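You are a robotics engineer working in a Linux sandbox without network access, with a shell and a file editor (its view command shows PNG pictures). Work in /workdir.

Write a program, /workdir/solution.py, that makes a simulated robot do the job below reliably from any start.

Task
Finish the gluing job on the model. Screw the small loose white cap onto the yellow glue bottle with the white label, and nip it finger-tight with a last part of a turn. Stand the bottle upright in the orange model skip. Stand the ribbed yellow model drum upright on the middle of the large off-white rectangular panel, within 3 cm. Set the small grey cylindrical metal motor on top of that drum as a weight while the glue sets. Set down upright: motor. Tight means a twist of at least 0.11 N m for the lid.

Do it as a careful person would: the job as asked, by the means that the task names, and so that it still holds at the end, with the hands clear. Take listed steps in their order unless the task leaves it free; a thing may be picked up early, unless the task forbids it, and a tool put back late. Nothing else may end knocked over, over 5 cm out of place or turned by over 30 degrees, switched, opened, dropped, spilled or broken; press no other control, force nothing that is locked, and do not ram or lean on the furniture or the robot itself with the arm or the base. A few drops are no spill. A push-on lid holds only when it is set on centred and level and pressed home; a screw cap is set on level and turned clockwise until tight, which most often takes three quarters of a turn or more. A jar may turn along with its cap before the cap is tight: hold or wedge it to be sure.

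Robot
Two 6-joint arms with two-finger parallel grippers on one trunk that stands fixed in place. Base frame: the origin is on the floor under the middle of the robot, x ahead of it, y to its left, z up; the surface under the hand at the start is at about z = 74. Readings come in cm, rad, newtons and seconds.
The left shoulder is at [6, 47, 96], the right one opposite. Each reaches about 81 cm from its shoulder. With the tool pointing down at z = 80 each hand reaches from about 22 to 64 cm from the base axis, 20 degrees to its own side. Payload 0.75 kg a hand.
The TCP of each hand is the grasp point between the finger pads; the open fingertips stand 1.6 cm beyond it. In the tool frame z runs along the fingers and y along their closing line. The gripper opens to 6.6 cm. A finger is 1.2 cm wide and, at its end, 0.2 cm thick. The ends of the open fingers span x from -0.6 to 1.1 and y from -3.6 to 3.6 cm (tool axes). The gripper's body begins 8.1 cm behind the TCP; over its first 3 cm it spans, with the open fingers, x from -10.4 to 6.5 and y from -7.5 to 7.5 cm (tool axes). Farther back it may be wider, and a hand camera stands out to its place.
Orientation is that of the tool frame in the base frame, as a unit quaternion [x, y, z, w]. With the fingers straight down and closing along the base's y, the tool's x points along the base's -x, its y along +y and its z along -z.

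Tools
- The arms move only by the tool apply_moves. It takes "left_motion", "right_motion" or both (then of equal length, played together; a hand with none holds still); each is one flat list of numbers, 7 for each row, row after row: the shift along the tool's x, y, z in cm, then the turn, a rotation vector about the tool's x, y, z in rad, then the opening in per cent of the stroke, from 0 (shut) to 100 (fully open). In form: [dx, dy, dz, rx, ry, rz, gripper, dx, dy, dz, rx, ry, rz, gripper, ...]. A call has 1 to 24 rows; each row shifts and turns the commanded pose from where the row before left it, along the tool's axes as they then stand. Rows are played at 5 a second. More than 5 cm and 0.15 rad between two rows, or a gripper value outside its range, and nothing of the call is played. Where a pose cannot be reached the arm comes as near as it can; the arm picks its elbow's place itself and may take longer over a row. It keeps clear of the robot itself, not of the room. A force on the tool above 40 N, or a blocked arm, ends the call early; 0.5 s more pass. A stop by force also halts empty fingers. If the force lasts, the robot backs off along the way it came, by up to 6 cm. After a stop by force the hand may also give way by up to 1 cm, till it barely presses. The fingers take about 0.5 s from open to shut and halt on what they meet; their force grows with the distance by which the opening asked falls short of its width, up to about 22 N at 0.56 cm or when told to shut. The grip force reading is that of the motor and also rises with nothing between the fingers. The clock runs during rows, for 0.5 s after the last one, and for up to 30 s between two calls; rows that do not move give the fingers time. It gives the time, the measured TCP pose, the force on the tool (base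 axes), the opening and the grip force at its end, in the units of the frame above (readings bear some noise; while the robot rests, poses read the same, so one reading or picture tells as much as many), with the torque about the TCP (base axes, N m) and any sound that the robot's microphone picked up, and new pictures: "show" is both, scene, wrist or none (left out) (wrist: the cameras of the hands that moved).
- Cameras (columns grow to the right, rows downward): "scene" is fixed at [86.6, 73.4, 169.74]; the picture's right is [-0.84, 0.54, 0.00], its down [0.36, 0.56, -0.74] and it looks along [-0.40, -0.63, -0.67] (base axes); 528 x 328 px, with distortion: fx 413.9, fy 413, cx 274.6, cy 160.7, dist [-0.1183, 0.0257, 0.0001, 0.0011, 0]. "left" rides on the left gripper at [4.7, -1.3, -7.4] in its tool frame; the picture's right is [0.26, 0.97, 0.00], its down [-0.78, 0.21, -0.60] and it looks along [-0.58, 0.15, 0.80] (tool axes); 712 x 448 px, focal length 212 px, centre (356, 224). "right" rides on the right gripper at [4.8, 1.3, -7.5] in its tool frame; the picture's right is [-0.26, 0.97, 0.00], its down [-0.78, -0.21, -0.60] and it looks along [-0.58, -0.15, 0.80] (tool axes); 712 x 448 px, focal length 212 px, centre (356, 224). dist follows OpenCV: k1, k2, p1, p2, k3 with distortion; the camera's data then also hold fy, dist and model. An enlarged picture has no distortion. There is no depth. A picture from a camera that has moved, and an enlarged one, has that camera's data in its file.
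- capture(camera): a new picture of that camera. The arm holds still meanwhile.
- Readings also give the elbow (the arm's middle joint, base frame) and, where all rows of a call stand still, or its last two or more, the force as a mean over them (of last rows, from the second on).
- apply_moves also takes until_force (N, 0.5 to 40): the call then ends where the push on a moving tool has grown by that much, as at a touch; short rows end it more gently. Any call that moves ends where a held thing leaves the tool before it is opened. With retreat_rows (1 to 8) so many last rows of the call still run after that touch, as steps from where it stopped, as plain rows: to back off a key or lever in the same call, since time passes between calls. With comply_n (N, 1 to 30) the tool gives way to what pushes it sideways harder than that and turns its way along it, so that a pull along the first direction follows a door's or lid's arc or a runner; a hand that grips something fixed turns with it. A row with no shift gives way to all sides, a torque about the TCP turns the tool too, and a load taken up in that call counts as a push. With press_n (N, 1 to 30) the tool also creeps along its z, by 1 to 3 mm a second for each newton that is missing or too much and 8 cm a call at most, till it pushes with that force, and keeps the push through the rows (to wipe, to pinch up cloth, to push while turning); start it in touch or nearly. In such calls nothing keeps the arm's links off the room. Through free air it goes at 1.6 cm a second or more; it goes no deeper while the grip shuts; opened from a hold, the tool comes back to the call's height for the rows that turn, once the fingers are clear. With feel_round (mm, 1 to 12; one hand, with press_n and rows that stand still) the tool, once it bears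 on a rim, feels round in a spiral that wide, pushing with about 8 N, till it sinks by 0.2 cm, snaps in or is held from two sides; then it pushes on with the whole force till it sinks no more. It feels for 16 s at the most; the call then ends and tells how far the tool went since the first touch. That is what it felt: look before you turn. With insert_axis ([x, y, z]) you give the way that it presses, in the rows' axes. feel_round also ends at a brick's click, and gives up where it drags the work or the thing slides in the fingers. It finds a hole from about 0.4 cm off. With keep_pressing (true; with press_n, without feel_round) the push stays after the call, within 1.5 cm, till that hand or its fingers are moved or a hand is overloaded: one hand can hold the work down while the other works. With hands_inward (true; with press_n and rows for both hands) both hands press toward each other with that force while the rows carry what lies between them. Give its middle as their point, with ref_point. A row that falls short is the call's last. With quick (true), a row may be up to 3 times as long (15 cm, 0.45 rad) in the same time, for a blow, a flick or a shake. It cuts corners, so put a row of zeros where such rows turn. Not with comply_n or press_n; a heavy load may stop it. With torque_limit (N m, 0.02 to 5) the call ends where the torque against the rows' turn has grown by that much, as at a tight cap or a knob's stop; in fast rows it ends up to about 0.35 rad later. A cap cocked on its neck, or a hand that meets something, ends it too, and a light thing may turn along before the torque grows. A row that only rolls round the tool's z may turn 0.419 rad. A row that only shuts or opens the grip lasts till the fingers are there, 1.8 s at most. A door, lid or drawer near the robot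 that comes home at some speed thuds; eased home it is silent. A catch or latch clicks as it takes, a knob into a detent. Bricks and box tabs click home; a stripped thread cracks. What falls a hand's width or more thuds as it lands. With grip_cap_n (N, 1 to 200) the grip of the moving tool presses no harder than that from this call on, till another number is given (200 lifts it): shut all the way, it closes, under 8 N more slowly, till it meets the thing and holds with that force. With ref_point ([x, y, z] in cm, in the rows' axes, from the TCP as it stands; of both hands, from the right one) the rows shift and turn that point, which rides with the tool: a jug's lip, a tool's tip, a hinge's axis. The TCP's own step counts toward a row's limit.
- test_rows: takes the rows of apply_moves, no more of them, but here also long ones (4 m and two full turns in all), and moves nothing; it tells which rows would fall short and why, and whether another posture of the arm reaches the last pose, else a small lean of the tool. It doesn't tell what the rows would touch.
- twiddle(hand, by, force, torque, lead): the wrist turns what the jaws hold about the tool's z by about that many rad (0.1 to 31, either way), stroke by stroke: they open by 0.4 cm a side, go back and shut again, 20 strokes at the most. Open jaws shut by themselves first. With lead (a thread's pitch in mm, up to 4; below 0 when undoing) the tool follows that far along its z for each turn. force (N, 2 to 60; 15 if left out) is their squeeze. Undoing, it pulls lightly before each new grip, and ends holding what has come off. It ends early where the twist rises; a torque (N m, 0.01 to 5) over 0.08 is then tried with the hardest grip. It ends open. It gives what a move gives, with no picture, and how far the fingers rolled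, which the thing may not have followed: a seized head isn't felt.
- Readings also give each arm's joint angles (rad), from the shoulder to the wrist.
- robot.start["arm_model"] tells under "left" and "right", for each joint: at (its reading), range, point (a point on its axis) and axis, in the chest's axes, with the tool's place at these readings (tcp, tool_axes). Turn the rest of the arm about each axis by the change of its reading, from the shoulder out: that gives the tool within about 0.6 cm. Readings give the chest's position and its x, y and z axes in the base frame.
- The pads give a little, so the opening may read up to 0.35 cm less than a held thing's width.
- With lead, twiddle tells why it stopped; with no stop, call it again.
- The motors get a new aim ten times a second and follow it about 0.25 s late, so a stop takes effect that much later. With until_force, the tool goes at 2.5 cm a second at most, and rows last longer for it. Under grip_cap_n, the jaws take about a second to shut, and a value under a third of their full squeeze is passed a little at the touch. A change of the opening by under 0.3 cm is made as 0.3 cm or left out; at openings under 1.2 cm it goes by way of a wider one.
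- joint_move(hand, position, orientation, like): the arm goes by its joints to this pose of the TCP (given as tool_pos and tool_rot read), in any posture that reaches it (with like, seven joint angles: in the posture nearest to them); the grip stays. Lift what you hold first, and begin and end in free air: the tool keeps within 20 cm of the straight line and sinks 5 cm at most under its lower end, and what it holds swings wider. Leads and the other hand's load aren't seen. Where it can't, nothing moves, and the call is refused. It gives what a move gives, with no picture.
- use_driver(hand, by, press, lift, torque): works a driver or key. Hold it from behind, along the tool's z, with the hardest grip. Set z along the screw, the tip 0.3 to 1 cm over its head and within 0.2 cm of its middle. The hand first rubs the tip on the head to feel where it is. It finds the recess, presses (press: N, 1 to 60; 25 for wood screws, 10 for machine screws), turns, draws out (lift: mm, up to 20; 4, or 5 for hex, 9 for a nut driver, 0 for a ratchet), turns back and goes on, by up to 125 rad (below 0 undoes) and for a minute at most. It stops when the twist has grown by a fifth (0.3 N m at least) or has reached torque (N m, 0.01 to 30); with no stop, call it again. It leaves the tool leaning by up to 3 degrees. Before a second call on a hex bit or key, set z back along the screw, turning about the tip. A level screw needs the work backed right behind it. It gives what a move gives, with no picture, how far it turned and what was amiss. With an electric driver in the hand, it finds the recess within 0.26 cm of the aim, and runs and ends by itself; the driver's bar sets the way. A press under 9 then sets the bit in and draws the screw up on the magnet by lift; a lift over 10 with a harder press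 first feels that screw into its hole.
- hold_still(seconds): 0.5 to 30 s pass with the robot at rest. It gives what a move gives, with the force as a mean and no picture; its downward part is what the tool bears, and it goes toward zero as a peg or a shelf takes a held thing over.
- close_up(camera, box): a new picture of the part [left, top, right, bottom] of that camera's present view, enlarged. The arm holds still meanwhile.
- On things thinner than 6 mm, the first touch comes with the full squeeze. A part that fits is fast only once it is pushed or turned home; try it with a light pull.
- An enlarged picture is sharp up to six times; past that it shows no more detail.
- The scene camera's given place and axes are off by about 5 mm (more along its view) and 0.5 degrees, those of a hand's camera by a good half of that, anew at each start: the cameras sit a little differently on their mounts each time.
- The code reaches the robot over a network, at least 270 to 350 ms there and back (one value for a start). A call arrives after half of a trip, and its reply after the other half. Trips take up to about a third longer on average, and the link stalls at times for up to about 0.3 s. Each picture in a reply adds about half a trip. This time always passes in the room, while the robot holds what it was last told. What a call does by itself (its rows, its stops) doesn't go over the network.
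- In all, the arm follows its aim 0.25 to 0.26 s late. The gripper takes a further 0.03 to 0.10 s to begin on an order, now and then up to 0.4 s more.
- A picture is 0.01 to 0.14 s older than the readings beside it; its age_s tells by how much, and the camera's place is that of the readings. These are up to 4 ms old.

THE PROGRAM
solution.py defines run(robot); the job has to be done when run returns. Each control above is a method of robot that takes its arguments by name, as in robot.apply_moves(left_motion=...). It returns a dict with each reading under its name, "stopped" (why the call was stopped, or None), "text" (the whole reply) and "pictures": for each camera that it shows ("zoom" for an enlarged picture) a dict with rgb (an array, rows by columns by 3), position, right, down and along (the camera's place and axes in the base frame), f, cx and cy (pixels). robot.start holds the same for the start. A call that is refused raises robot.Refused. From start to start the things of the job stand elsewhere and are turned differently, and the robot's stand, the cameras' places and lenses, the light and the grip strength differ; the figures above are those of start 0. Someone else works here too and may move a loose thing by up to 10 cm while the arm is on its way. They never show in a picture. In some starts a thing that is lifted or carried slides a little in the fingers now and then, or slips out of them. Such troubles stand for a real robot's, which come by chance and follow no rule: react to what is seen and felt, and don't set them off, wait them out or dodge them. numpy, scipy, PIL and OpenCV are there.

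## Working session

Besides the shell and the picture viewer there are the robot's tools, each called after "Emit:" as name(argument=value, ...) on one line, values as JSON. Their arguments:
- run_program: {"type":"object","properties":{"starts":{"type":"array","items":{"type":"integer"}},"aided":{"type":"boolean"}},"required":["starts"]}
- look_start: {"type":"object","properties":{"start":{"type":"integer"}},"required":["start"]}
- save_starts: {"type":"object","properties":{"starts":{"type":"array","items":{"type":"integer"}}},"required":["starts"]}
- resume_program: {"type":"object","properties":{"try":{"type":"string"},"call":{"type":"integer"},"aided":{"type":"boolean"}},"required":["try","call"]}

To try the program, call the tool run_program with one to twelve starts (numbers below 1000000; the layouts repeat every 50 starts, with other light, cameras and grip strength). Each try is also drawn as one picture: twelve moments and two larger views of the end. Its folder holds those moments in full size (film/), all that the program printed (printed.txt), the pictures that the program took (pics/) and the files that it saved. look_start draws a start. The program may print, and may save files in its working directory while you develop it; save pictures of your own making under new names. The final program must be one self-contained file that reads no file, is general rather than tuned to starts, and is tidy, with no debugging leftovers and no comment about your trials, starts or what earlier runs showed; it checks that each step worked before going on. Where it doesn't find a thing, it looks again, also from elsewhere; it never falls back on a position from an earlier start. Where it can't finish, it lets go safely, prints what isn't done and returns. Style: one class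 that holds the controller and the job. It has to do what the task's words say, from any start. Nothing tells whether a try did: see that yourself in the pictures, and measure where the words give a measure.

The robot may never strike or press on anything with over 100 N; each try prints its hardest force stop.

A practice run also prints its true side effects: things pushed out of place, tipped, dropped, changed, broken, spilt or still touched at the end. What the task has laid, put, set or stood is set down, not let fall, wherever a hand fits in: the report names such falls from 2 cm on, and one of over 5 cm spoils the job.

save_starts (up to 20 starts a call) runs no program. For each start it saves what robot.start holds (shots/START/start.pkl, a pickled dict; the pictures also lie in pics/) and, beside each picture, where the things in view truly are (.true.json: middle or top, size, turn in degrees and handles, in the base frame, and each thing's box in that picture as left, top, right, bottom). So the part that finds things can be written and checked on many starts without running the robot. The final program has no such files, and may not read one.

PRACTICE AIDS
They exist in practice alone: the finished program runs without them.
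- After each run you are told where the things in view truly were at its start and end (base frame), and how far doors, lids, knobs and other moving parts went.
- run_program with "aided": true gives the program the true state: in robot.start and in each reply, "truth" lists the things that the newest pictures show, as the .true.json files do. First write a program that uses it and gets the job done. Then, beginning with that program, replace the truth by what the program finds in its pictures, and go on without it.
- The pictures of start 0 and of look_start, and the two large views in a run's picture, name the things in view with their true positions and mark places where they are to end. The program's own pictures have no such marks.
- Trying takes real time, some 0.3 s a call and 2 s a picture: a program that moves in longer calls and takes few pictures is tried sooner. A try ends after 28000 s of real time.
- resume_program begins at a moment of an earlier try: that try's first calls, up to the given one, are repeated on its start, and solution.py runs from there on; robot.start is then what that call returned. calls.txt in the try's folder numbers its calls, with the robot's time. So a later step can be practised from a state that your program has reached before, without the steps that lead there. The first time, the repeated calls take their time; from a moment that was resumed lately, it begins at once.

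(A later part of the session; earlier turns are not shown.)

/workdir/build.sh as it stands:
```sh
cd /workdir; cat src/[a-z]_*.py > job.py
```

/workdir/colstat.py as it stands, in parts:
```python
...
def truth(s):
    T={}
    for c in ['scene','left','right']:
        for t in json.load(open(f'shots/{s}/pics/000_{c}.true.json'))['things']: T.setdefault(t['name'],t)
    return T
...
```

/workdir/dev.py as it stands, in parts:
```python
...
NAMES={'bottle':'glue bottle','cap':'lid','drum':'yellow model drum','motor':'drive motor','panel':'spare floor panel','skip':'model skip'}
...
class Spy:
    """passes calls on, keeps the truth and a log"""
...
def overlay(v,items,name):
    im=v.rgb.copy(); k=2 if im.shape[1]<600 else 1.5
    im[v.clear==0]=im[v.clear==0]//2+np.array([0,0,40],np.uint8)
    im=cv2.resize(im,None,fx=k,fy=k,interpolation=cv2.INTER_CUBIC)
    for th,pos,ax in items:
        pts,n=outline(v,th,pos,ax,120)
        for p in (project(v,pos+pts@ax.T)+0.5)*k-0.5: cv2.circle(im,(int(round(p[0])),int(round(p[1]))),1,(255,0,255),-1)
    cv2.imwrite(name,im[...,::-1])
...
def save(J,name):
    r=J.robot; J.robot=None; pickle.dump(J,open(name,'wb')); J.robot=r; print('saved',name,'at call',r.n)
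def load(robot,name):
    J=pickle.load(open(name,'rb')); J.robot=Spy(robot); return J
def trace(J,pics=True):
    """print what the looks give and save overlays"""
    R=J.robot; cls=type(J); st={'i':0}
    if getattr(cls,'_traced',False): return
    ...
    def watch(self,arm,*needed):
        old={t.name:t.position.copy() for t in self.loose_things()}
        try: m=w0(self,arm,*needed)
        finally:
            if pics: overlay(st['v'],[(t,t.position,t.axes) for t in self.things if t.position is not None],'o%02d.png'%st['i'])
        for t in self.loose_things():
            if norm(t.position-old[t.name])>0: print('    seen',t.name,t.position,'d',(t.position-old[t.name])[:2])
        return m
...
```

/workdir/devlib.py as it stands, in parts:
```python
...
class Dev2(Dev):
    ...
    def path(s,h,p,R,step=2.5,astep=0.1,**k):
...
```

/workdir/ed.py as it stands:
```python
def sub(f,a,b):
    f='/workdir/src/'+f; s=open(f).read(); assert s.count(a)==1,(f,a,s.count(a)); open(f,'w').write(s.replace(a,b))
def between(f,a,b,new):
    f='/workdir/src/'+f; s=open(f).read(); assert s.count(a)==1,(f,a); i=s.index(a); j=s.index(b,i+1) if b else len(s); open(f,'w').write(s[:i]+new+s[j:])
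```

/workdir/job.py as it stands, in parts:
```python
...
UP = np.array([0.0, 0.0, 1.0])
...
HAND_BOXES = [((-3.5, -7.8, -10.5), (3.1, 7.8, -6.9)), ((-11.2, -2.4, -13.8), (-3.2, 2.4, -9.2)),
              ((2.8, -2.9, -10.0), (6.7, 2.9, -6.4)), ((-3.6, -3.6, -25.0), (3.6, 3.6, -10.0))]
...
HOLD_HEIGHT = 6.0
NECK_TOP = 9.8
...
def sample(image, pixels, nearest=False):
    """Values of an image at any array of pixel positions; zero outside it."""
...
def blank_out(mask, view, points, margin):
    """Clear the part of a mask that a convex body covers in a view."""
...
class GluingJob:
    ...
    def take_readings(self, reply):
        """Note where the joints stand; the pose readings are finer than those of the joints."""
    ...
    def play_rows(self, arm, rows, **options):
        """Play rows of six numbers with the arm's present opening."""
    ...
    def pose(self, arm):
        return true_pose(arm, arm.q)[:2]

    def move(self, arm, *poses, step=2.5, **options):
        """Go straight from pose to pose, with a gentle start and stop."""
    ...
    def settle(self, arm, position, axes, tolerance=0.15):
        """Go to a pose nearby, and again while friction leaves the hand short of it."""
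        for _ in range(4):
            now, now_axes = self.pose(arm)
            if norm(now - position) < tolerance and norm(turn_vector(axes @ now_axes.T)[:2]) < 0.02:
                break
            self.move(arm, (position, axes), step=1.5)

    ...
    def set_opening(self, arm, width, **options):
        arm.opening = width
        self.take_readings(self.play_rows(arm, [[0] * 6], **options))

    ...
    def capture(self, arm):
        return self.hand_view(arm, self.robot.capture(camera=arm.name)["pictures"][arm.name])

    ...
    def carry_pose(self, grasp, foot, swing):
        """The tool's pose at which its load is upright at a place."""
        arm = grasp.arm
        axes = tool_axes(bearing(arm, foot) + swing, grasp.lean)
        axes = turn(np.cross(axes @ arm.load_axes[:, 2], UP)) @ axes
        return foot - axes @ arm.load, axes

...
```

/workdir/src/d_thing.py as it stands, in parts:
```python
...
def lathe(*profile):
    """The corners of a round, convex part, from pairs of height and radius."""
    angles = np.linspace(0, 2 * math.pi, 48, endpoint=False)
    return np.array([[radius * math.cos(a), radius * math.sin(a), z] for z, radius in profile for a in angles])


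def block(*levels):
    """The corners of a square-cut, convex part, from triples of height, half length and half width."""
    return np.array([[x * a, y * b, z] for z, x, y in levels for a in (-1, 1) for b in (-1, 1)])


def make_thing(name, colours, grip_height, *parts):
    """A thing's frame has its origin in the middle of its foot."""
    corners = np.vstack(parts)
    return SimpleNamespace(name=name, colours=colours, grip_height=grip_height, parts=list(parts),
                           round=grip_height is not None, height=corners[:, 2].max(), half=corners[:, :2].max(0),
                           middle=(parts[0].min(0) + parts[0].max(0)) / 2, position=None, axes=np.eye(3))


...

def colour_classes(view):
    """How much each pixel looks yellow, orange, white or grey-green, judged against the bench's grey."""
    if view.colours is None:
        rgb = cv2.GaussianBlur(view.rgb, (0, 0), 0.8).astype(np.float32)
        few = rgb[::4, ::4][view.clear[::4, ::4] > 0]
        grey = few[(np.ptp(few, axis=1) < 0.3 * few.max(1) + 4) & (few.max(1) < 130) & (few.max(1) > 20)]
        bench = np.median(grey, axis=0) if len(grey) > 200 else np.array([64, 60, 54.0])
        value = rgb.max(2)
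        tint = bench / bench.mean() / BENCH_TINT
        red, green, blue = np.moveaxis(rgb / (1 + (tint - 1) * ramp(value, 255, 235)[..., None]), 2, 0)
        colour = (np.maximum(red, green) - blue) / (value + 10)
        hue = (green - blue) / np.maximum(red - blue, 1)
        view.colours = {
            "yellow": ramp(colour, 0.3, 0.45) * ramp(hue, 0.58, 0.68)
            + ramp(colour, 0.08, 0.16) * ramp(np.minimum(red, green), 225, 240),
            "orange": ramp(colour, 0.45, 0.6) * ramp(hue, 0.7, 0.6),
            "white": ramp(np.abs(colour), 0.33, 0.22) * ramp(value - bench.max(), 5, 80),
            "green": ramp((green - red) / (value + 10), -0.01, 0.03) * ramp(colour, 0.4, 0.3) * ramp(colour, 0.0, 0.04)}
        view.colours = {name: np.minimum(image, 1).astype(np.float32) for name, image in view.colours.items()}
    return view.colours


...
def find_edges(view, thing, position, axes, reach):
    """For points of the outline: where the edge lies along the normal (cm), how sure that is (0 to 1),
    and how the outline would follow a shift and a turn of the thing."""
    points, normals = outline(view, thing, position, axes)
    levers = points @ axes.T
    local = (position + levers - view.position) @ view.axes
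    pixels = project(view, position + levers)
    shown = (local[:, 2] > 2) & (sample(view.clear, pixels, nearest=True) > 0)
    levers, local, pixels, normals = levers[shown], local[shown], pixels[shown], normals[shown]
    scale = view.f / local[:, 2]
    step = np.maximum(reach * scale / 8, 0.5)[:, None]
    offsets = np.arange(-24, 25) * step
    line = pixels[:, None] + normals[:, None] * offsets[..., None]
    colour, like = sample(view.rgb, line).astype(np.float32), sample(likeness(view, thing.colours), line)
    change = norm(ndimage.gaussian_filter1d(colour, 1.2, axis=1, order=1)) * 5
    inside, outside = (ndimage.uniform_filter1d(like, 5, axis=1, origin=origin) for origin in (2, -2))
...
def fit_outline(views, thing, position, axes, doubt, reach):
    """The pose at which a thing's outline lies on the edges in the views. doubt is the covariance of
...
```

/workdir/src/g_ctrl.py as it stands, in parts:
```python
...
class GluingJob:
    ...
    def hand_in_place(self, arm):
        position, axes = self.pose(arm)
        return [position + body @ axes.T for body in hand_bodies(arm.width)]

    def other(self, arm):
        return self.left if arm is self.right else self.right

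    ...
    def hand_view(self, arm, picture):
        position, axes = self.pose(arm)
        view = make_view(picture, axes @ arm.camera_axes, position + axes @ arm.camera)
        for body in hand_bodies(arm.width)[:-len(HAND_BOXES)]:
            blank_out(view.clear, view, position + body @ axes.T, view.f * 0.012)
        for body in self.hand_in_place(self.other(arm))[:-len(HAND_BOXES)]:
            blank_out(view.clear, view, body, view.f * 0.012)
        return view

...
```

Emit:
run_program(starts=[3], aided=true)

```text
start 3: the program ran to its end; ended at 153 s after 75 calls; force stops 0; side effects: glue yellow is still touched; glue yellow/cap is still touched; picture: runs/018_start3/film.png
truly, at the start (base frame, cm): glue bottle middle [39.7, -16.7, 78.9], turned -26.0 degrees; model skip middle [50.1, -16.8, 76.3], turned 12.0 degrees; yellow model drum middle [45.5, -28.3, 77.1], turned 31.0 degrees; spare floor panel middle [45.3, 24.5, 74.4], turned -180.0 degrees; drive motor middle [35.9, 10.4, 76.8], turned -97.0 degrees; lid middle [49.0, 2.0, 74.8], turned -90.0 degrees
truly, at the end (base frame, cm): glue bottle middle [39.7, -16.8, 78.9], turned -26.0 degrees; model skip middle [50.1, -16.8, 76.3], turned 12.0 degrees; yellow model drum middle [45.5, -28.3, 77.1], turned 31.0 degrees; spare floor panel middle [45.3, 24.5, 74.4], turned -180.0 degrees; drive motor middle [35.9, 10.4, 76.8], turned -97.0 degrees; lid middle [39.8, -16.5, 86.4], turned -166.0 degrees; model timber middle [66.0, -27.5, 74.7], turned -104.0 degrees; model timber middle [63.5, -33.8, 74.7], turned -85.0 degrees; yellow duster middle [67.3, -4.4, 74.0], its own corners [[57.3, 6.0, 74.1], [56.7, -13.8, 74.1], [76.6, -14.4, 74.2], [77.2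, 5.3, 74.1]], 100% lying open; cup of nuts middle [70.5, -18.5, 77.0], turned -90.0 degrees; model timber middle [65.0, -36.0, 74.7], turned -86.0 degrees; spare wheel middle [57.0, -44.5, 75.1], turned -90.0 degrees; stray screw middle [53.0, 15.5, 74.2], turned -35.0 degrees; paint brush middle [66.4, 9.1, 74.5], turned 5.0 degrees; model pallet middle [67.5, -45.5, 74.5], turned -99.0 degrees; orange battery middle [81.0, -11.0, 75.0], turned -96.0 degrees
truly, parts that move: near cab door turns from 0 (shut) to 80 (open) degrees: 0 at the start, 0 to 0 on the way, 0 at the end; far cab door turns from 0 (shut) to 80 (open) degrees: 0 at the start, 0 to 0 on the way, 0 at the end; truck front wheels turns from 0 (shut) to 360 (open) degrees: -0 at the start, -0 to -0 on the way, -0 at the end
.7, 77.3] 1 score 0.97 w 2.07
  look 7 call 39 right [ 32.   -25.99  77.91] shift [ 0.05 -0.09  0.01] 0.1deg
    load cap [ 1.05 -0.01  1.9 ] d [ 0.    0.   -0.01] tilt [-0.1   0.09] z 75.74 true [75.7, 77.3] 1 score 0.99 w 2.07
  look 8 call 41 right [ 31.86 -26.22  76.39] shift [ 0.03  0.03 -0.03] 0.3deg
    load cap [ 1.05 -0.01  1.9 ] d [-0. -0.  0.] tilt [-0.19  0.55] z 74.22 true [74.2, 75.8] 1 score 0.94 w 2.07
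  look 9 call 47 right [ 32.05 -25.8   80.31] shift [-0.01 -0.01  0.12] 0.2deg
    seen cap [ 32.12 -25.8   74.  ] d [0.03 0.07]
saved J0.pkl at call 47
  look 10 call 51 left [ 36.26 -12.28  87.75] shift [-0.04 -0.34  0.09] 0.2deg
    seen bottle [ 39.29 -17.11  74.  ] d [0.02 0.03]
    neck call 54 [ 39.   -16.57  73.44] d [-0.29  0.54 -0.56] score 0.70 cam [34.49 -9.89 80.  ]
    neck call 57 [ 39.2  -16.7   73.47] d [ 0.2  -0.14  0.03] score 0.51 cam [34.17 -9.38 76.96]
{'name': 'glue bottle', 'centre': [39.6, -16.8, 78.9], 'size': [4.0, 4.0, 9.8], 'yaw': -26.0, 'tilt': 0, 'foot_top_z': [74.0, 83.8]}
  look 13 call 63 right [ 32.3  -25.61  79.73] shift [-0.05  0.07 -0.13] 0.0deg
    seen cap [ 32.12 -25.82  74.  ] d [ 0.   -0.02]
  look 14 call 65 right [ 32.39 -25.51  76.7 ] shift [ 0.   -0.02 -0.02] 0.0deg
    seen cap [ 32.13 -25.81  74.  ] d [0.01 0.01]
  look 15 call 69 right [ 32.12 -25.81  77.4 ] shift [-0.01  0.01  0.03] 0.1deg
    load cap [ 0.22 -0.01  1.81] d [ 0.08 -0.01 -0.04] tilt [-0.64  0.46] z 75.59 true [75.5, 77.1] 1 score 0.98 w 2.06
saved J1.pkl at call 69
swing -1.2231182077000704
  look 16 call 71 right [ 38.64 -22.16  86.99] shift [-0.02 -0.02  0.14] 0.3deg
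    load cap [ 0.24 -0.01  1.79] d [ 0.01 -0.   -0.02] tilt [0.42 0.19] z 85.20 true [85.0, 86.7] 0 score 0.98 w 2.06
  look 17 call 73 right [ 39.53 -17.03  87.52] shift [-0.02  0.07 -0.01] 0.2deg
    load cap [ 0.23 -0.02  1.8 ] d [-0.01 -0.01  0.01] tilt [ 0.08 -0.42] z 85.72 true [85.5, 87.2] 1 score 0.94 w 2.06
saved J2.pkl at call 73
[0.72 0.43 1.6  0.04 1.08 1.23] {'name': 'lid', 'centre': [39.8, -16.6, 86.4], 'size': [2.2, 2.2, 1.6], 'yaw': -166.0, 'tilt': 1, 'foot_top_z': [85.5, 87.2]} {'name': 'glue bottle', 'centre': [39.7, -16.8, 78.9], 'size': [4.0, 4.0, 9.8], 'yaw': -26.0, 'tilt': 0, 'foot_top_z': [74.0, 83.8]}
  look 18 call 74 right [ 39.55 -17.01  87.53] shift [0.02 0.02 0.01] 0.0deg
    load cap [ 0.23 -0.02  1.8 ] d [ 0.  0. -0.] tilt [ 0.12 -0.35] z 85.74 true [85.6, 87.2] 1 score 0.94 w 2.06
[ 39.17 -17.15  74.01] nan [ 39.37 -16.92  85.74]
```

```bash
cd /workdir/runs/018_start3 && head -22 printed.txt && python3 -c "
import cv2,numpy as np,glob
a=cv2.imread('two.png'); b=np.hstack([cv2.imread(f)[:,150:-150] for f in sorted(glob.glob('o*_neck.png'))])
cv2.imwrite('/tmp/a.png',np.vstack([a[:520],b[:480]]))"
```

```text
[]
[ 39.27 -17.14  74.  ] [ 32. -26.  74.] left
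  look 1 call 25 right [48.56  1.63 79.98] shift [ 0.14  0.06 -0.19] 0.3deg
    seen cap [48.7   1.72 74.  ] d [0.04 0.03]
  look 2 call 27 right [48.46  1.53 76.79] shift [-0.    0.03  0.05] 0.1deg
    seen cap [48.69  1.72 74.  ] d [-0.01  0.  ]
  look 3 call 31 right [48.69  1.69 77.66] shift [-0.02 -0.01  0.01] 0.0deg
    load cap [ 1.05 -0.01  1.9 ] d [-0.12 -0.01 -0.05] tilt [-0.03  0.1 ] z 75.49 true [75.4, 77.1] 0 score 0.99 w 2.07
  look 4 call 33 right [38.45 -2.78 78.28] shift [-0.03 -0.08 -0.03] 0.1deg
    load cap [ 1.05 -0.01  1.9 ] d [ 0.   -0.    0.01] tilt [-0.02 -0.09] z 76.11 true [76.1, 77.7] 1 score 1.00 w 2.07
  look 5 call 35 right [30.33 -8.55 77.95] shift [ 0.06 -0.08 -0.03] 0.1deg
    load cap [ 1.05 -0.01  1.91] d [-0. -0.  0.] tilt [ 0.22 -0.54] z 75.77 true [75.7, 77.4] 1 score 0.99 w 2.07
  look 6 call 37 right [ 31.59 -20.18  77.92] shift [ 0.05 -0.04  0.03] 0.2deg
    load cap [ 1.05 -0.01  1.9 ] d [ 0. -0. -0.] tilt [0.53 0.08] z 75.74 true [75.7, 77.3] 1 score 0.97 w 2.07
  look 7 call 39 right [ 32.   -25.99  77.91] shift [ 0.05 -0.09  0.01] 0.1deg
    load cap [ 1.05 -0.01  1.9 ] d [ 0.    0.   -0.01] tilt [-0.1   0.09] z 75.74 true [75.7, 77.3] 1 score 0.99 w 2.07
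  look 8 call 41 right [ 31.86 -26.22  76.39] shift [ 0.03  0.03 -0.03] 0.3deg
    load cap [ 1.05 -0.01  1.9 ] d [-0. -0.  0.] tilt [-0.19  0.55] z 74.22 true [74.2, 75.8] 1 score 0.94 w 2.07
  look 9 call 47 right [ 32.05 -25.8   80.31] shift [-0.01 -0.01  0.12] 0.2deg
    seen cap [ 32.12 -25.8   74.  ] d [0.03 0.07]
saved J0.pkl at call 47
  look 10 call 51 left [ 36.26 -12.28  87.75] shift [-0.04 -0.34  0.09] 0.2deg
```

View /tmp/a.png

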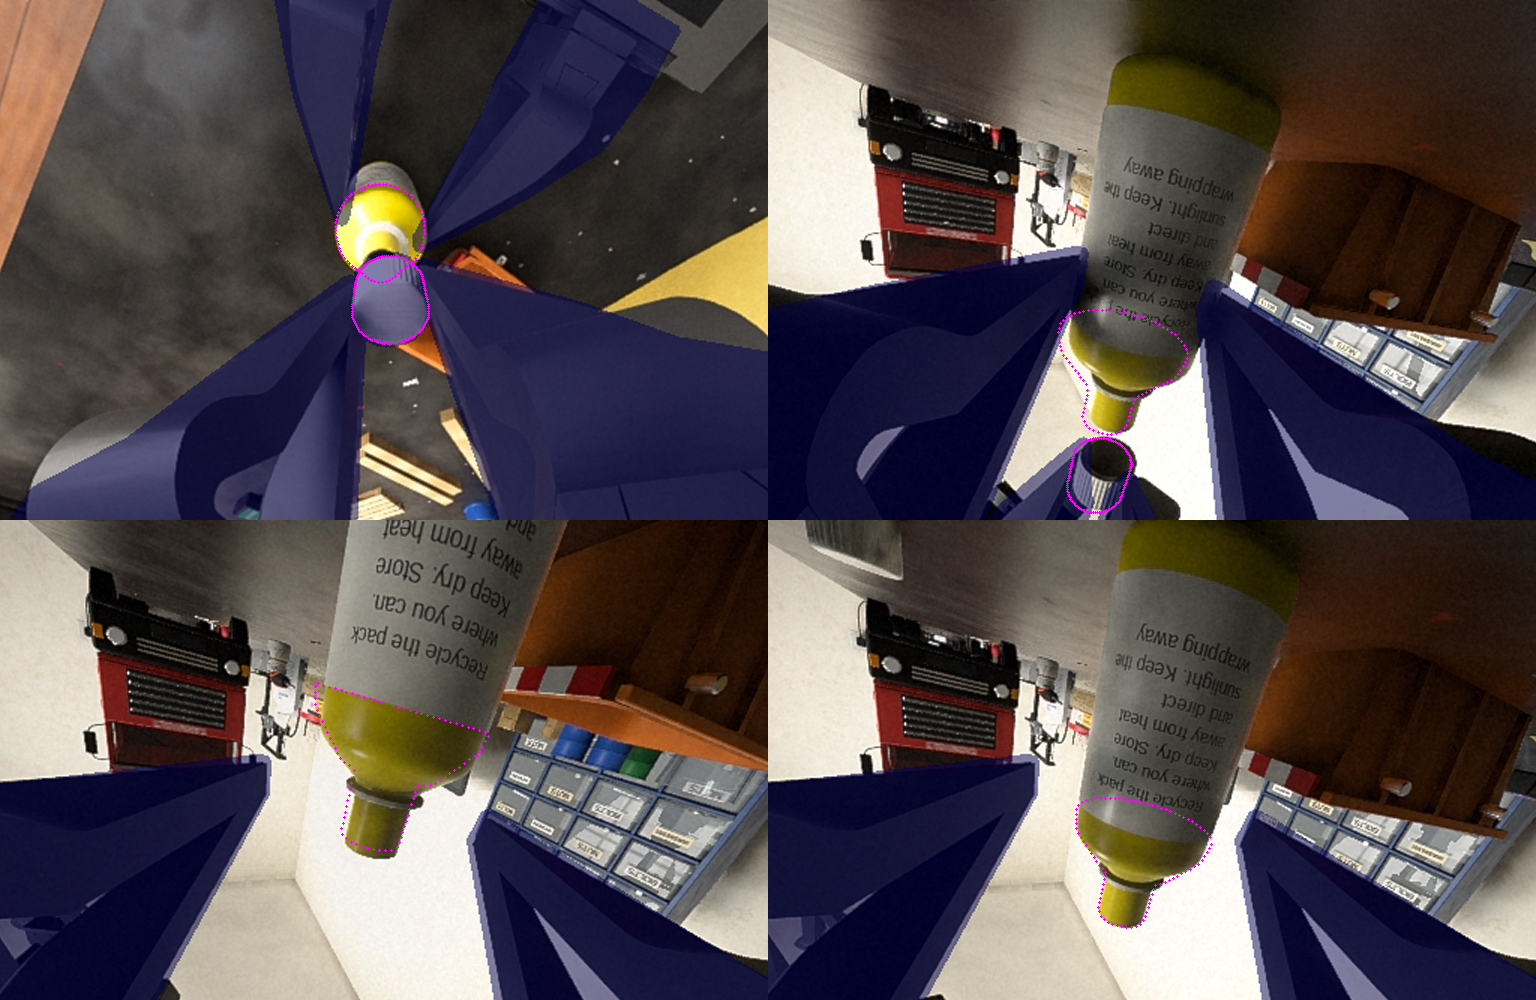

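```bash
cd /workdir && python3 - <<'EOF'
from ed import *
sub('g_ctrl.py','''        for body in self.hand_in_place(self.other(arm))[:-len(HAND_BOXES)]:
            blank_out(view.clear, view, body, view.f * 0.012)
''','')
between('d_thing.py','def make_thing(','def colour_classes','''def make_thing(name, colours, grip_height, *parts, cut=False):
    """A thing's frame has its origin in the middle of its foot. The lower rim of a cut one is no true edge."""
    corners = np.vstack(parts)
    return SimpleNamespace(name=name, colours=colours, grip_height=grip_height, parts=list(parts),
                           round=grip_height is not None, height=corners[:, 2].max(), half=corners[:, :2].max(0),
                           middle=(parts[0].min(0) + parts[0].max(0)) / 2, edges_from=corners[:, 2].min() + cut * 0.01,
                           position=None, axes=np.eye(3))


def make_things():
    """The things of the job, and last the part of the bottle above its label."""
    shoulder = [(6.2, 2.02), (6.5, 2.02), (7.0, 1.93), (7.5, 1.53), (7.95, 1.2)]
    neck = lathe((7.9, 0.8), (NECK_TOP, 0.8))
    return [make_thing("drum", ("yellow",), 4.3, lathe((0, 2.1), (6.3, 2.1))),
            make_thing("bottle", ("yellow", "white"), 5.4, lathe((0, 1.77), (0.25, 2.02), *shoulder), neck),
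            make_thing("motor", ("green", "white"), 3.6,
                       lathe((0, 1.84), (4.95, 1.84)), lathe((4.95, 1.1), (5.6, 0.45))),
            make_thing("cap", ("white",), 1.0, lathe((0, 1.1), (1.48, 1.1), (1.6, 1.03))),
            make_thing("panel", ("white",), None, block((0, 7.95, 4.95), (0.8, 7.95, 4.95))),
            make_thing("skip", ("orange", "white"), None, block((0, 4.0, 2.85), (4.5, 5.3, 3.9))),
            make_thing("neck", ("yellow",), HOLD_HEIGHT, lathe(*shoulder), neck, cut=True)]


''')
sub('d_thing.py','''    shown = (local[:, 2] > 2) & (sample(view.clear, pixels, nearest=True) > 0)''','''    shown = (local[:, 2] > 2) & (sample(view.clear, pixels, nearest=True) > 0) & (points[:, 2] >= thing.edges_from)''')
EOF
sh build.sh; cat > t12.py <<'EOF'
from dev import *
vs=pickle.load(open('runs/015_start3/vs.pkl','rb')); J=pickle.load(open('runs/015_start3/J1.pkl','rb'))
top=make_things()[-1]
ims=[]
for i,v in enumerate(vs):
    f=fit_outline([v],top,J.bottle.position,np.eye(3),np.diag([.5,.5,.3,.01,.01,0])**2,0.6); print(f.position-J.bottle.position,f.axes[:,2],f.score)
    overlay(v,[(top,f.position,f.axes)],'/tmp/a%d.png'%i); ims.append(cv2.imread('/tmp/a%d.png'%i))
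cv2.imwrite('/tmp/a.png',np.hstack([ims[0][100:500,400:750],ims[2][150:550,400:750],ims[4][100:500,300:800]]))
EOF
python3 t12.py
```

```text
[0.07 0.49 0.18] [0. 0. 1.] 0.7795939078688359
[0.04 0.59 0.19] [0. 0. 1.] 0.8271603214760411
[-0.01  0.54  0.16] [-0.  0.  1.] 0.8648939646248106
[-0.2   0.51  0.21] [-0.  0.  1.] nan
[-0.22  0.55  0.2 ] [-0.  0.  1.] nan
```

View /tmp/a.png

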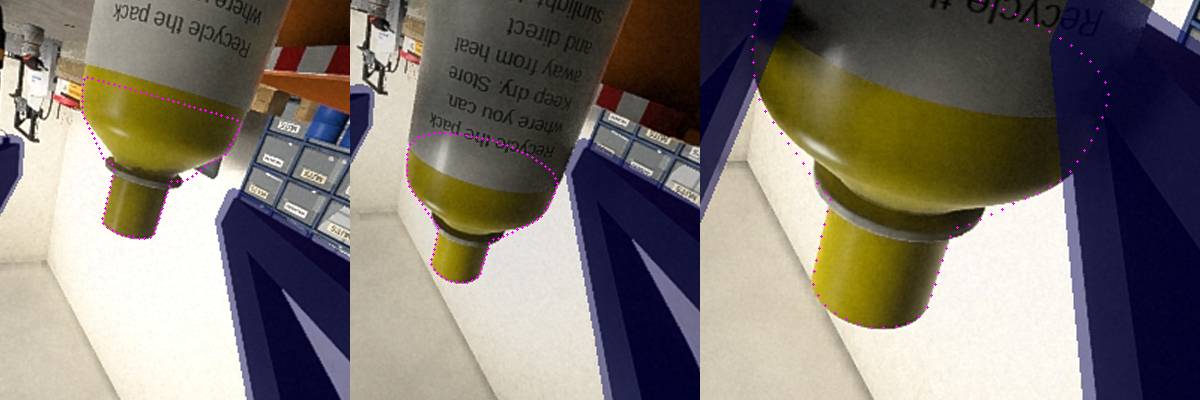

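```bash
cd /workdir && python3 - <<'EOF'
from ed import *
sub('d_thing.py','(7.0, 1.93), (7.5, 1.53), (7.95, 1.2)]','(7.0, 1.89), (7.5, 1.47), (7.95, 1.05)]')
s=open('dev.py').read()
s=s.replace("J.robot=Spy(robot); return J","J.robot=Spy(robot)\n    for t,n in zip(J.things+[J.neck],make_things()):\n        vars(t).update({k:v for k,v in vars(n).items() if k not in('position','axes') and not(k in vars(t) and t.name=='bottle' and getattr(J,'capped',0))})\n    return J")
s+='''
def tr(R,n):
    t=R.truth[NAMES[n]]; return '%s %s z%s yaw %s tilt %s %s'%(n,t['centre'][:2],t['foot_top_z'],t['yaw'],t['tilt'],{k:v for k,v in t.items() if k not in('name','centre','size','yaw','tilt','foot_top_z','box')} or '')
def say(r): print('   >>',' | '.join(l for l in r['text'].split('\\n') if not l.startswith(('left_','right_','chest','time_s','truth')))[:500])
'''
open('dev.py','w').write(s)
EOF
sh build.sh; cat > solution.py <<'EOF'
import sys; sys.path.insert(0,'/workdir')
from dev import *
def run(robot):
    J=load(robot,'/workdir/runs/018_start3/J2.pkl'); trace(J); R=J.robot; R.n=73
    p,leave=J.p,J.leave; H,C=p.hold.arm,p.take.arm
    def st(tag):
        R.capture(camera=H.name); pos,ax=J.pose(C)
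        print(tag,'call',R.n,'cap',pos+ax@C.load-J.bottle.position,'F',J.reading['right_contact_force'],'T',J.reading['right_wrist_torque'],'q6 %.2f'%C.q[5],'w',C.width,'|',tr(R,'cap'),'|',tr(R,'bottle'))
    J.watch(C,J.bottle); st('hover')
    J.settle(C,*J.carry_pose(leave,J.bottle.position+(NECK_TOP+1.2)*UP,leave.swing),0.1); J.watch(C,J.bottle); st('1.2')
    J.settle(C,*J.carry_pose(leave,J.bottle.position+(NECK_TOP+0.4)*UP,leave.swing),0.08); J.watch(C,J.bottle); st('0.4')
    save(J,'J3.pkl')
    for z in (-0.2,-0.7,-1.2,-1.7):
        print(J.move(C,J.carry_pose(leave,J.bottle.position+(NECK_TOP+z)*UP,leave.swing),step=0.6,touch=True)); st(str(z))
    save(J,'J4.pkl')
    for i in range(3):
        r=R.twiddle(hand=C.name,by=1.2,force=15,torque=0.16,lead=2.5); say(r); J.take_readings(r); st('tw')
    r=R.twiddle(hand=C.name,by=8,force=15,torque=0.16,lead=2.5); say(r); J.take_readings(r); st('tw')
EOF
```

```text
(no output)
```

Emit:
resume_program(try="018_start3", call=73, aided=true)

```text
start 3: the program ran to its end; ended at 380 s after 29 calls; force stops 0; side effects: glue yellow is still touched; picture: runs/019_start3/film.png
truly, at the start (base frame, cm): glue bottle middle [39.7, -16.7, 78.9], turned -26.0 degrees; model skip middle [50.1, -16.8, 76.3], turned 12.0 degrees; yellow model drum middle [45.5, -28.3, 77.1], turned 31.0 degrees; spare floor panel middle [45.3, 24.5, 74.4], turned -180.0 degrees; drive motor middle [35.9, 10.4, 76.8], turned -97.0 degrees; lid middle [49.0, 2.0, 74.8], turned -90.0 degrees
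truly, at the end (base frame, cm): glue bottle middle [39.3, -16.9, 78.9], turned -24.0 degrees; model skip middle [50.1, -16.8, 76.3], turned 12.0 degrees; yellow model drum middle [45.5, -28.3, 77.1], turned 31.0 degrees; spare floor panel middle [45.3, 24.5, 74.4], turned -180.0 degrees; drive motor middle [35.9, 10.4, 76.8], turned -97.0 degrees; lid middle [39.3, -17.0, 83.5], turned 86.0 degrees; model timber middle [66.0, -27.5, 74.7], turned -104.0 degrees; model timber middle [63.5, -33.8, 74.7], turned -85.0 degrees; yellow duster middle [67.3, -4.4, 74.0], its own corners [[57.3, 6.0, 74.1], [56.7, -13.8, 74.1], [76.6, -14.4, 74.2], [77.2, 5.3, 74.1]], 100% lying open; cup of nuts middle [70.5, -18.5, 77.0], turned -90.0 degrees; model timber middle [65.0, -36.0, 74.7], turned -86.0 degrees; spare wheel middle [57.0, -44.5, 75.1], turned -90.0 degrees; paint brush middle [66.4, 9.1, 74.5], turned 5.0 degrees; model pallet middle [67.5, -45.5, 74.5], turned -99.0 degrees; orange battery middle [81.0, -11.0, 75.0], turned -96.0 degrees; green battery middle [58.0, -55.0, 75.0], turned -86.0 degrees
truly, parts that move: near cab door turns from 0 (shut) to 80 (open) degrees: 0 at the start, 0 to 0 on the way, 0 at the end; far cab door turns from 0 (shut) to 80 (open) degrees: 0 at the start, 0 to 0 on the way, 0 at the end; truck front wheels turns from 0 (shut) to 360 (open) degrees: -0 at the start, -0 to -0 on the way, -0 at the end
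aw -167.0 tilt 0  | bottle [39.7, -16.8] z[74.0, 83.8] yaw -26.0 tilt 0 
  look 3 call 85 right [ 39.24 -17.4   85.78] shift [-0.03  0.01 -0.05] 0.0deg
    load cap [ 0.22 -0.02  1.8 ] d [ 0.  0. -0.] tilt [-0.38  0.53] z 83.98 true [83.8, 85.4] 0 score 0.79 w 2.06
    seen bottle [ 39.31 -17.22  74.  ] d [ 0.02 -0.02]
0.4 call 86 cap [-0.27 -0.1   9.98] F [9.3, 8.5, -5.1] T [-0.22, 0.39, -0.03] q6 1.23 w 2.06 | cap [39.5, -16.9] z[83.8, 85.5] yaw -167.0 tilt 0  | bottle [39.7, -16.8] z[74.0, 83.8] yaw -26.0 tilt 0 
saved J3.pkl at call 86
None
-0.2 call 88 cap [-0.03  0.04  9.57] F [-2.6, -0.9, 4.9] T [-0.2, 0.38, -0.05] q6 1.23 w 2.06 | cap [39.7, -16.8] z[83.4, 85.0] yaw -167.0 tilt 0  | bottle [39.7, -16.8] z[74.0, 83.8] yaw -26.0 tilt 0 
None
-0.7 call 90 cap [0.08 0.05 9.15] F [1.4, 1.8, 6.5] T [-0.25, 0.41, 0.0] q6 1.23 w 2.06 | cap [39.8, -16.8] z[83.0, 84.6] yaw -167.0 tilt 0  | bottle [39.8, -16.8] z[74.0, 83.8] yaw -26.0 tilt 0 
None
-1.2 call 92 cap [0.08 0.11 8.97] F [5.4, 4.3, 14.8] T [-0.42, 0.69, 0.04] q6 1.23 w 2.06 | cap [39.8, -16.7] z[82.8, 84.4] yaw -167.0 tilt 0  | bottle [39.8, -16.7] z[74.0, 83.8] yaw -26.0 tilt 0 
None
-1.7 call 94 cap [0.19 0.15 8.93] F [4.1, 3.6, 21.6] T [-0.46, 0.67, -0.07] q6 1.23 w 2.06 | cap [39.9, -16.7] z[82.8, 84.4] yaw -166.0 tilt 0  | bottle [39.9, -16.7] z[74.0, 83.8] yaw -25.0 tilt 0 
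saved J4.pkl at call 94
   >> fingers rolled: 1.204 | strokes: 2
tw call 96 cap [0.18 0.07 7.76] F [2.1, 1.9, 5.9] T [-0.33, 0.32, 0.05] q6 2.44 w 3.28 | cap [40.0, -16.7] z[82.8, 84.4] yaw 128.0 tilt 0  | bottle [40.0, -16.7] z[74.0, 83.8] yaw -25.0 tilt 0 
   >> fingers rolled: 0.803 | strokes: 4
tw call 98 cap [0.4  0.36 6.64] F [0.4, 1.6, 3.7] T [-0.12, 0.25, -0.03] q6 3.06 w 6.56 | cap [39.8, -16.8] z[82.7, 84.3] yaw 85.0 tilt 0  | bottle [39.8, -16.8] z[74.0, 83.8] yaw -25.0 tilt 0 
   >> fingers rolled: 0.0 | strokes: 2 | stopped: the twist at the wrist rose to the torque asked for
tw call 100 cap [0.4  0.43 3.94] F [0.6, 2.2, -0.8] T [0.12, -0.34, 0.01] q6 3.06 w 6.6 | cap [39.6, -16.9] z[82.7, 84.3] yaw 85.0 tilt 0  | bottle [39.6, -16.8] z[74.0, 83.8] yaw -24.0 tilt 0 
   >> stopped: the force on the tool changed by as much as was asked; the commanded pose is now the measured one | fingers rolled: 0.0 | strokes: 1
tw call 102 cap [-0.45 -0.04  4.22] F [-1.8, -1.6, -4.0] T [0.24, -0.41, -0.01] q6 3.05 w 6.56 | cap [39.3, -17.0] z[82.7, 84.3] yaw 86.0 tilt 0  | bottle [39.3, -16.9] z[74.0, 83.8] yaw -24.0 tilt 0
```

```bash
cd /workdir && tail -9 runs/019_start3/calls.txt | tr '\n' ';'; cat > solution.py <<'EOF'
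import sys; sys.path.insert(0,'/workdir')
from dev import *
def run(robot):
    J=load(robot,'/workdir/runs/019_start3/J3.pkl'); trace(J); R=J.robot; R.n=86
    p,leave=J.p,J.leave; H,C=p.hold.arm,p.take.arm
    def st(tag):
        R.capture(camera=H.name); pos,ax=J.pose(C); c,b=R.truth['lid'],R.truth['glue bottle']
        print(tag,'cap',pos+ax@C.load-J.bottle.position,'Fz',J.reading['right_contact_force'][2],'T',J.reading['right_wrist_torque'][2],J.reading['left_wrist_torque'][2],'q6 %.3f'%C.q[5],'w',C.width,'|',c['foot_top_z'][0],c['yaw'],b['yaw'],b['centre'][:2])
    J.move(C,J.carry_pose(leave,J.bottle.position+(NECK_TOP-1.2)*UP,leave.swing),step=0.6,touch=True); st('on')
    save(J,'J4.pkl')
    for s in range(7):
        for i in range(6):
            J.take_readings(J.play_rows(C,[[0,0,0,0,0,0.1]]*2)); 
            T=J.reading['right_wrist_torque'][2]
            if i in(0,5) or abs(T)>0.07: st('%d.%d'%(s,i))
            if abs(T)>0.45: return
        J.set_opening(C,3.0); J.take_readings(J.play_rows(C,[[0,0,0,0,0,-0.4]]*3)); J.set_opening(C,0)
        save(J,'S%d.pkl'%s)
EOF
```

```text
94 172.2 s capture;95 181.1 s twiddle;96 181.5 s capture;97 251.8 s twiddle;98 252.2 s capture;99 318.5 s twiddle;100 318.9 s capture;101 379.4 s twiddle;102 379.7 s capture;
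```

Emit:
resume_program(try="019_start3", call=86, aided=true)

```text
start 3: the program ran to its end; ended at 251 s after 80 calls; force stops 0; side effects: glue yellow is still touched; glue yellow/cap is still touched; picture: runs/020_start3/film.png
truly, at the start (base frame, cm): glue bottle middle [39.7, -16.7, 78.9], turned -26.0 degrees; model skip middle [50.1, -16.8, 76.3], turned 12.0 degrees; yellow model drum middle [45.5, -28.3, 77.1], turned 31.0 degrees; spare floor panel middle [45.3, 24.5, 74.4], turned -180.0 degrees; drive motor middle [35.9, 10.4, 76.8], turned -97.0 degrees; lid middle [49.0, 2.0, 74.8], turned -90.0 degrees
truly, at the end (base frame, cm): glue bottle middle [39.9, -16.8, 78.9], turned -26.0 degrees; model skip middle [50.1, -16.8, 76.3], turned 12.0 degrees; yellow model drum middle [45.5, -28.3, 77.1], turned 31.0 degrees; spare floor panel middle [45.3, 24.5, 74.4], turned -180.0 degrees; drive motor middle [35.9, 10.4, 76.8], turned -97.0 degrees; lid middle [39.9, -16.9, 83.4], turned -78.0 degrees; model timber middle [66.0, -27.5, 74.7], turned -104.0 degrees; model timber middle [63.5, -33.8, 74.7], turned -85.0 degrees; yellow duster middle [67.3, -4.4, 74.0], its own corners [[57.3, 6.0, 74.1], [56.7, -13.8, 74.1], [76.6, -14.4, 74.2], [77.2, 5.3, 74.1]], 100% lying open; cup of nuts middle [70.5, -18.5, 77.0], turned -90.0 degrees; model timber middle [65.0, -36.0, 74.7], turned -86.0 degrees; spare wheel middle [57.0, -44.5, 75.1], turned -90.0 degrees; paint brush middle [66.4, 9.1, 74.5], turned 5.0 degrees; model pallet middle [67.5, -45.5, 74.5], turned -99.0 degrees; orange battery middle [81.0, -11.0, 75.0], turned -96.0 degrees; paint stirrer middle [69.1, 13.4, 74.4], turned -10.0 degrees
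0.21 8.9 ] Fz 10.5 T 0.11 -0.03 q6 2.428 w 2.06 | 82.8 125.0 -25.0 [40.0, -16.6]
saved S0.pkl at call 101
1.0 cap [0.09 0.04 8.58] Fz 2.5 T -0.02 0.05 q6 1.434 w 2.02 | 82.8 113.0 -26.0 [39.9, -16.8]
1.4 cap [0.13 0.1  8.48] Fz 5.8 T 0.11 0.03 q6 2.230 w 2.02 | 82.7 68.0 -26.0 [39.9, -16.8]
1.5 cap [0.16 0.12 8.47] Fz 3.7 T 0.12 0.01 q6 2.432 w 2.02 | 82.7 56.0 -25.0 [39.9, -16.7]
saved S1.pkl at call 113
2.0 cap [ 0.07 -0.05  8.46] Fz 6.1 T -0.04 0.0 q6 1.434 w 2.04 | 82.7 45.0 -26.0 [39.8, -16.8]
2.1 cap [ 0.09 -0.03  8.44] Fz 4.2 T 0.09 -0.07 q6 1.626 w 2.04 | 82.7 33.0 -26.0 [39.8, -16.8]
2.2 cap [ 0.11 -0.01  8.43] Fz 5.3 T 0.09 -0.04 q6 1.828 w 2.04 | 82.6 22.0 -25.0 [39.9, -16.8]
2.3 cap [0.15 0.02 8.43] Fz 6.9 T 0.12 -0.01 q6 2.023 w 2.04 | 82.6 11.0 -25.0 [39.9, -16.8]
2.5 cap [0.15 0.05 8.4 ] Fz 2.8 T 0.05 -0.04 q6 2.434 w 2.04 | 82.6 -13.0 -25.0 [39.9, -16.7]
saved S2.pkl at call 127
3.0 cap [ 0.04 -0.05  8.34] Fz 1.4 T -0.01 -0.04 q6 1.434 w 2.06 | 82.6 -24.0 -25.0 [39.8, -16.8]
3.1 cap [ 0.05 -0.03  8.33] Fz 2.4 T 0.1 -0.05 q6 1.626 w 2.06 | 82.6 -35.0 -25.0 [39.8, -16.8]
3.3 cap [0.06 0.01 8.33] Fz 3.0 T 0.16 -0.08 q6 2.027 w 2.06 | 82.6 -58.0 -25.0 [39.8, -16.8]
3.4 cap [0.09 0.04 8.3 ] Fz 5.8 T 0.25 -0.23 q6 2.220 w 2.06 | 82.5 -68.0 -25.0 [39.9, -16.8]
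3.5 cap [0.11 0.06 8.29] Fz 4.4 T 0.34 -0.2 q6 2.412 w 2.04 | 82.5 -77.0 -25.0 [39.9, -16.8]
saved S3.pkl at call 141
4.0 cap [ 0.03 -0.11  8.26] Fz 0.6 T 0.28 -0.3 q6 1.406 w 2.06 | 82.5 -77.0 -25.0 [39.8, -16.8]
4.1 cap [ 0.14 -0.16  8.27] Fz 4.3 T 0.32 -0.36 q6 1.610 w 2.04 | 82.5 -77.0 -25.0 [39.8, -16.8]
4.2 cap [ 0.18 -0.16  8.26] Fz 2.8 T 0.41 -0.34 q6 1.806 w 2.06 | 82.5 -77.0 -26.0 [39.8, -16.8]
4.3 cap [ 0.2  -0.15  8.25] Fz 3.9 T 0.37 -0.21 q6 2.013 w 2.04 | 82.5 -77.0 -26.0 [39.9, -16.8]
4.4 cap [ 0.13 -0.07  8.24] Fz 3.9 T 0.43 -0.29 q6 2.203 w 2.04 | 82.5 -77.0 -26.0 [39.9, -16.8]
4.5 cap [ 0.14 -0.04  8.23] Fz 1.7 T 0.22 -0.25 q6 2.424 w 2.06 | 82.5 -77.0 -26.0 [39.9, -16.8]
saved S4.pkl at call 156
5.0 cap [ 0.02 -0.15  8.18] Fz 2.5 T 0.33 -0.32 q6 1.406 w 2.06 | 82.5 -77.0 -26.0 [39.7, -16.8]
5.1 cap [ 0.06 -0.16  8.18] Fz 0.6 T 0.32 -0.34 q6 1.608 w 2.04 | 82.6 -77.0 -26.0 [39.8, -16.8]
5.2 cap [ 0.07 -0.16  8.21] Fz -1.3 T 0.41 -0.35 q6 1.808 w 2.06 | 82.6 -78.0 -26.0 [39.8, -16.8]
5.3 cap [ 0.14 -0.11  8.2 ] Fz 5.1 T 0.26 -0.29 q6 2.015 w 2.04 | 82.5 -77.0 -26.0 [39.8, -16.8]
5.4 cap [ 0.15 -0.11  8.18] Fz 2.3 T 0.46 -0.38 q6 2.203 w 2.04 | 82.6 -78.0 -26.0 [39.9, -16.8]
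```

```bash
cd /workdir && head -20 runs/020_start3/printed.txt
```

```text
on cap [0.02 0.1  8.98] Fz 11.2 T 0.05 -0.01 q6 1.236 w 2.06 | 82.8 -167.0 -26.0 [39.8, -16.7]
saved J4.pkl at call 88
0.0 cap [0.1  0.12 8.96] Fz 13.1 T 0.1 -0.04 q6 1.428 w 2.06 | 82.8 -178.0 -26.0 [39.9, -16.7]
0.3 cap [0.22 0.16 8.9 ] Fz 10.9 T 0.12 -0.04 q6 2.028 w 2.06 | 82.8 148.0 -25.0 [40.0, -16.7]
0.4 cap [0.28 0.19 8.88] Fz 9.8 T 0.13 -0.03 q6 2.228 w 2.06 | 82.8 136.0 -25.0 [40.0, -16.7]
0.5 cap [0.29 0.21 8.9 ] Fz 10.5 T 0.11 -0.03 q6 2.428 w 2.06 | 82.8 125.0 -25.0 [40.0, -16.6]
saved S0.pkl at call 101
1.0 cap [0.09 0.04 8.58] Fz 2.5 T -0.02 0.05 q6 1.434 w 2.02 | 82.8 113.0 -26.0 [39.9, -16.8]
1.4 cap [0.13 0.1  8.48] Fz 5.8 T 0.11 0.03 q6 2.230 w 2.02 | 82.7 68.0 -26.0 [39.9, -16.8]
1.5 cap [0.16 0.12 8.47] Fz 3.7 T 0.12 0.01 q6 2.432 w 2.02 | 82.7 56.0 -25.0 [39.9, -16.7]
saved S1.pkl at call 113
2.0 cap [ 0.07 -0.05  8.46] Fz 6.1 T -0.04 0.0 q6 1.434 w 2.04 | 82.7 45.0 -26.0 [39.8, -16.8]
2.1 cap [ 0.09 -0.03  8.44] Fz 4.2 T 0.09 -0.07 q6 1.626 w 2.04 | 82.7 33.0 -26.0 [39.8, -16.8]
2.2 cap [ 0.11 -0.01  8.43] Fz 5.3 T 0.09 -0.04 q6 1.828 w 2.04 | 82.6 22.0 -25.0 [39.9, -16.8]
2.3 cap [0.15 0.02 8.43] Fz 6.9 T 0.12 -0.01 q6 2.023 w 2.04 | 82.6 11.0 -25.0 [39.9, -16.8]
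2.5 cap [0.15 0.05 8.4 ] Fz 2.8 T 0.05 -0.04 q6 2.434 w 2.04 | 82.6 -13.0 -25.0 [39.9, -16.7]
saved S2.pkl at call 127
3.0 cap [ 0.04 -0.05  8.34] Fz 1.4 T -0.01 -0.04 q6 1.434 w 2.06 | 82.6 -24.0 -25.0 [39.8, -16.8]
3.1 cap [ 0.05 -0.03  8.33] Fz 2.4 T 0.1 -0.05 q6 1.626 w 2.06 | 82.6 -35.0 -25.0 [39.8, -16.8]
3.3 cap [0.06 0.01 8.33] Fz 3.0 T 0.16 -0.08 q6 2.027 w 2.06 | 82.6 -58.0 -25.0 [39.8, -16.8]
```

```bash
cd /workdir && cat > solution.py <<'EOF'
import sys; sys.path.insert(0,'/workdir')
from dev import *
def run(robot):
    J=load(robot,'/workdir/runs/019_start3/J3.pkl'); R=J.robot; R.n=86
    p,leave=J.p,J.leave; H,C=p.hold.arm,p.take.arm
    def st(tag):
        R.capture(camera=H.name); pos,ax=J.pose(C); c,b=R.truth['lid'],R.truth['glue bottle']
        print(tag,'cap',pos+ax@C.load-J.bottle.position,'Fz',J.reading['right_contact_force'][2],'|',c['foot_top_z'][0],c['tilt'],np.subtract(c['centre'],b['centre'])[:2],'t',J.reading['time_s'])
    at=lambda o,z:J.carry_pose(leave,J.bottle.position+np.r_[o,NECK_TOP+z],leave.swing)
    for k,o in enumerate([(0,0),(0,0),(0,0),(.15,0),(0,.15),(-.2,0),(0,-.25),(.3,0),(-.25,.25)]):
        J.move(C,at(o,1.6),step=1,touch=True); J.watch(C,J.bottle)
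        J.move(C,at(o,0.4),step=.6); st(str(o)+' over')
        J.move(C,at(o,-0.5),step=.4,touch=True); st('   down')
        pos,ax=J.pose(C)
        if (pos+ax@C.load-J.bottle.position)[2]>9.6:
            r=J.play_rows(C,[[0]*6]*3,press_n=8,feel_round=4); J.take_readings(r); say(r); st('   felt'); C.play=np.array([0,.02,.008,0,0,0])
EOF
```

```text
(no output)
```

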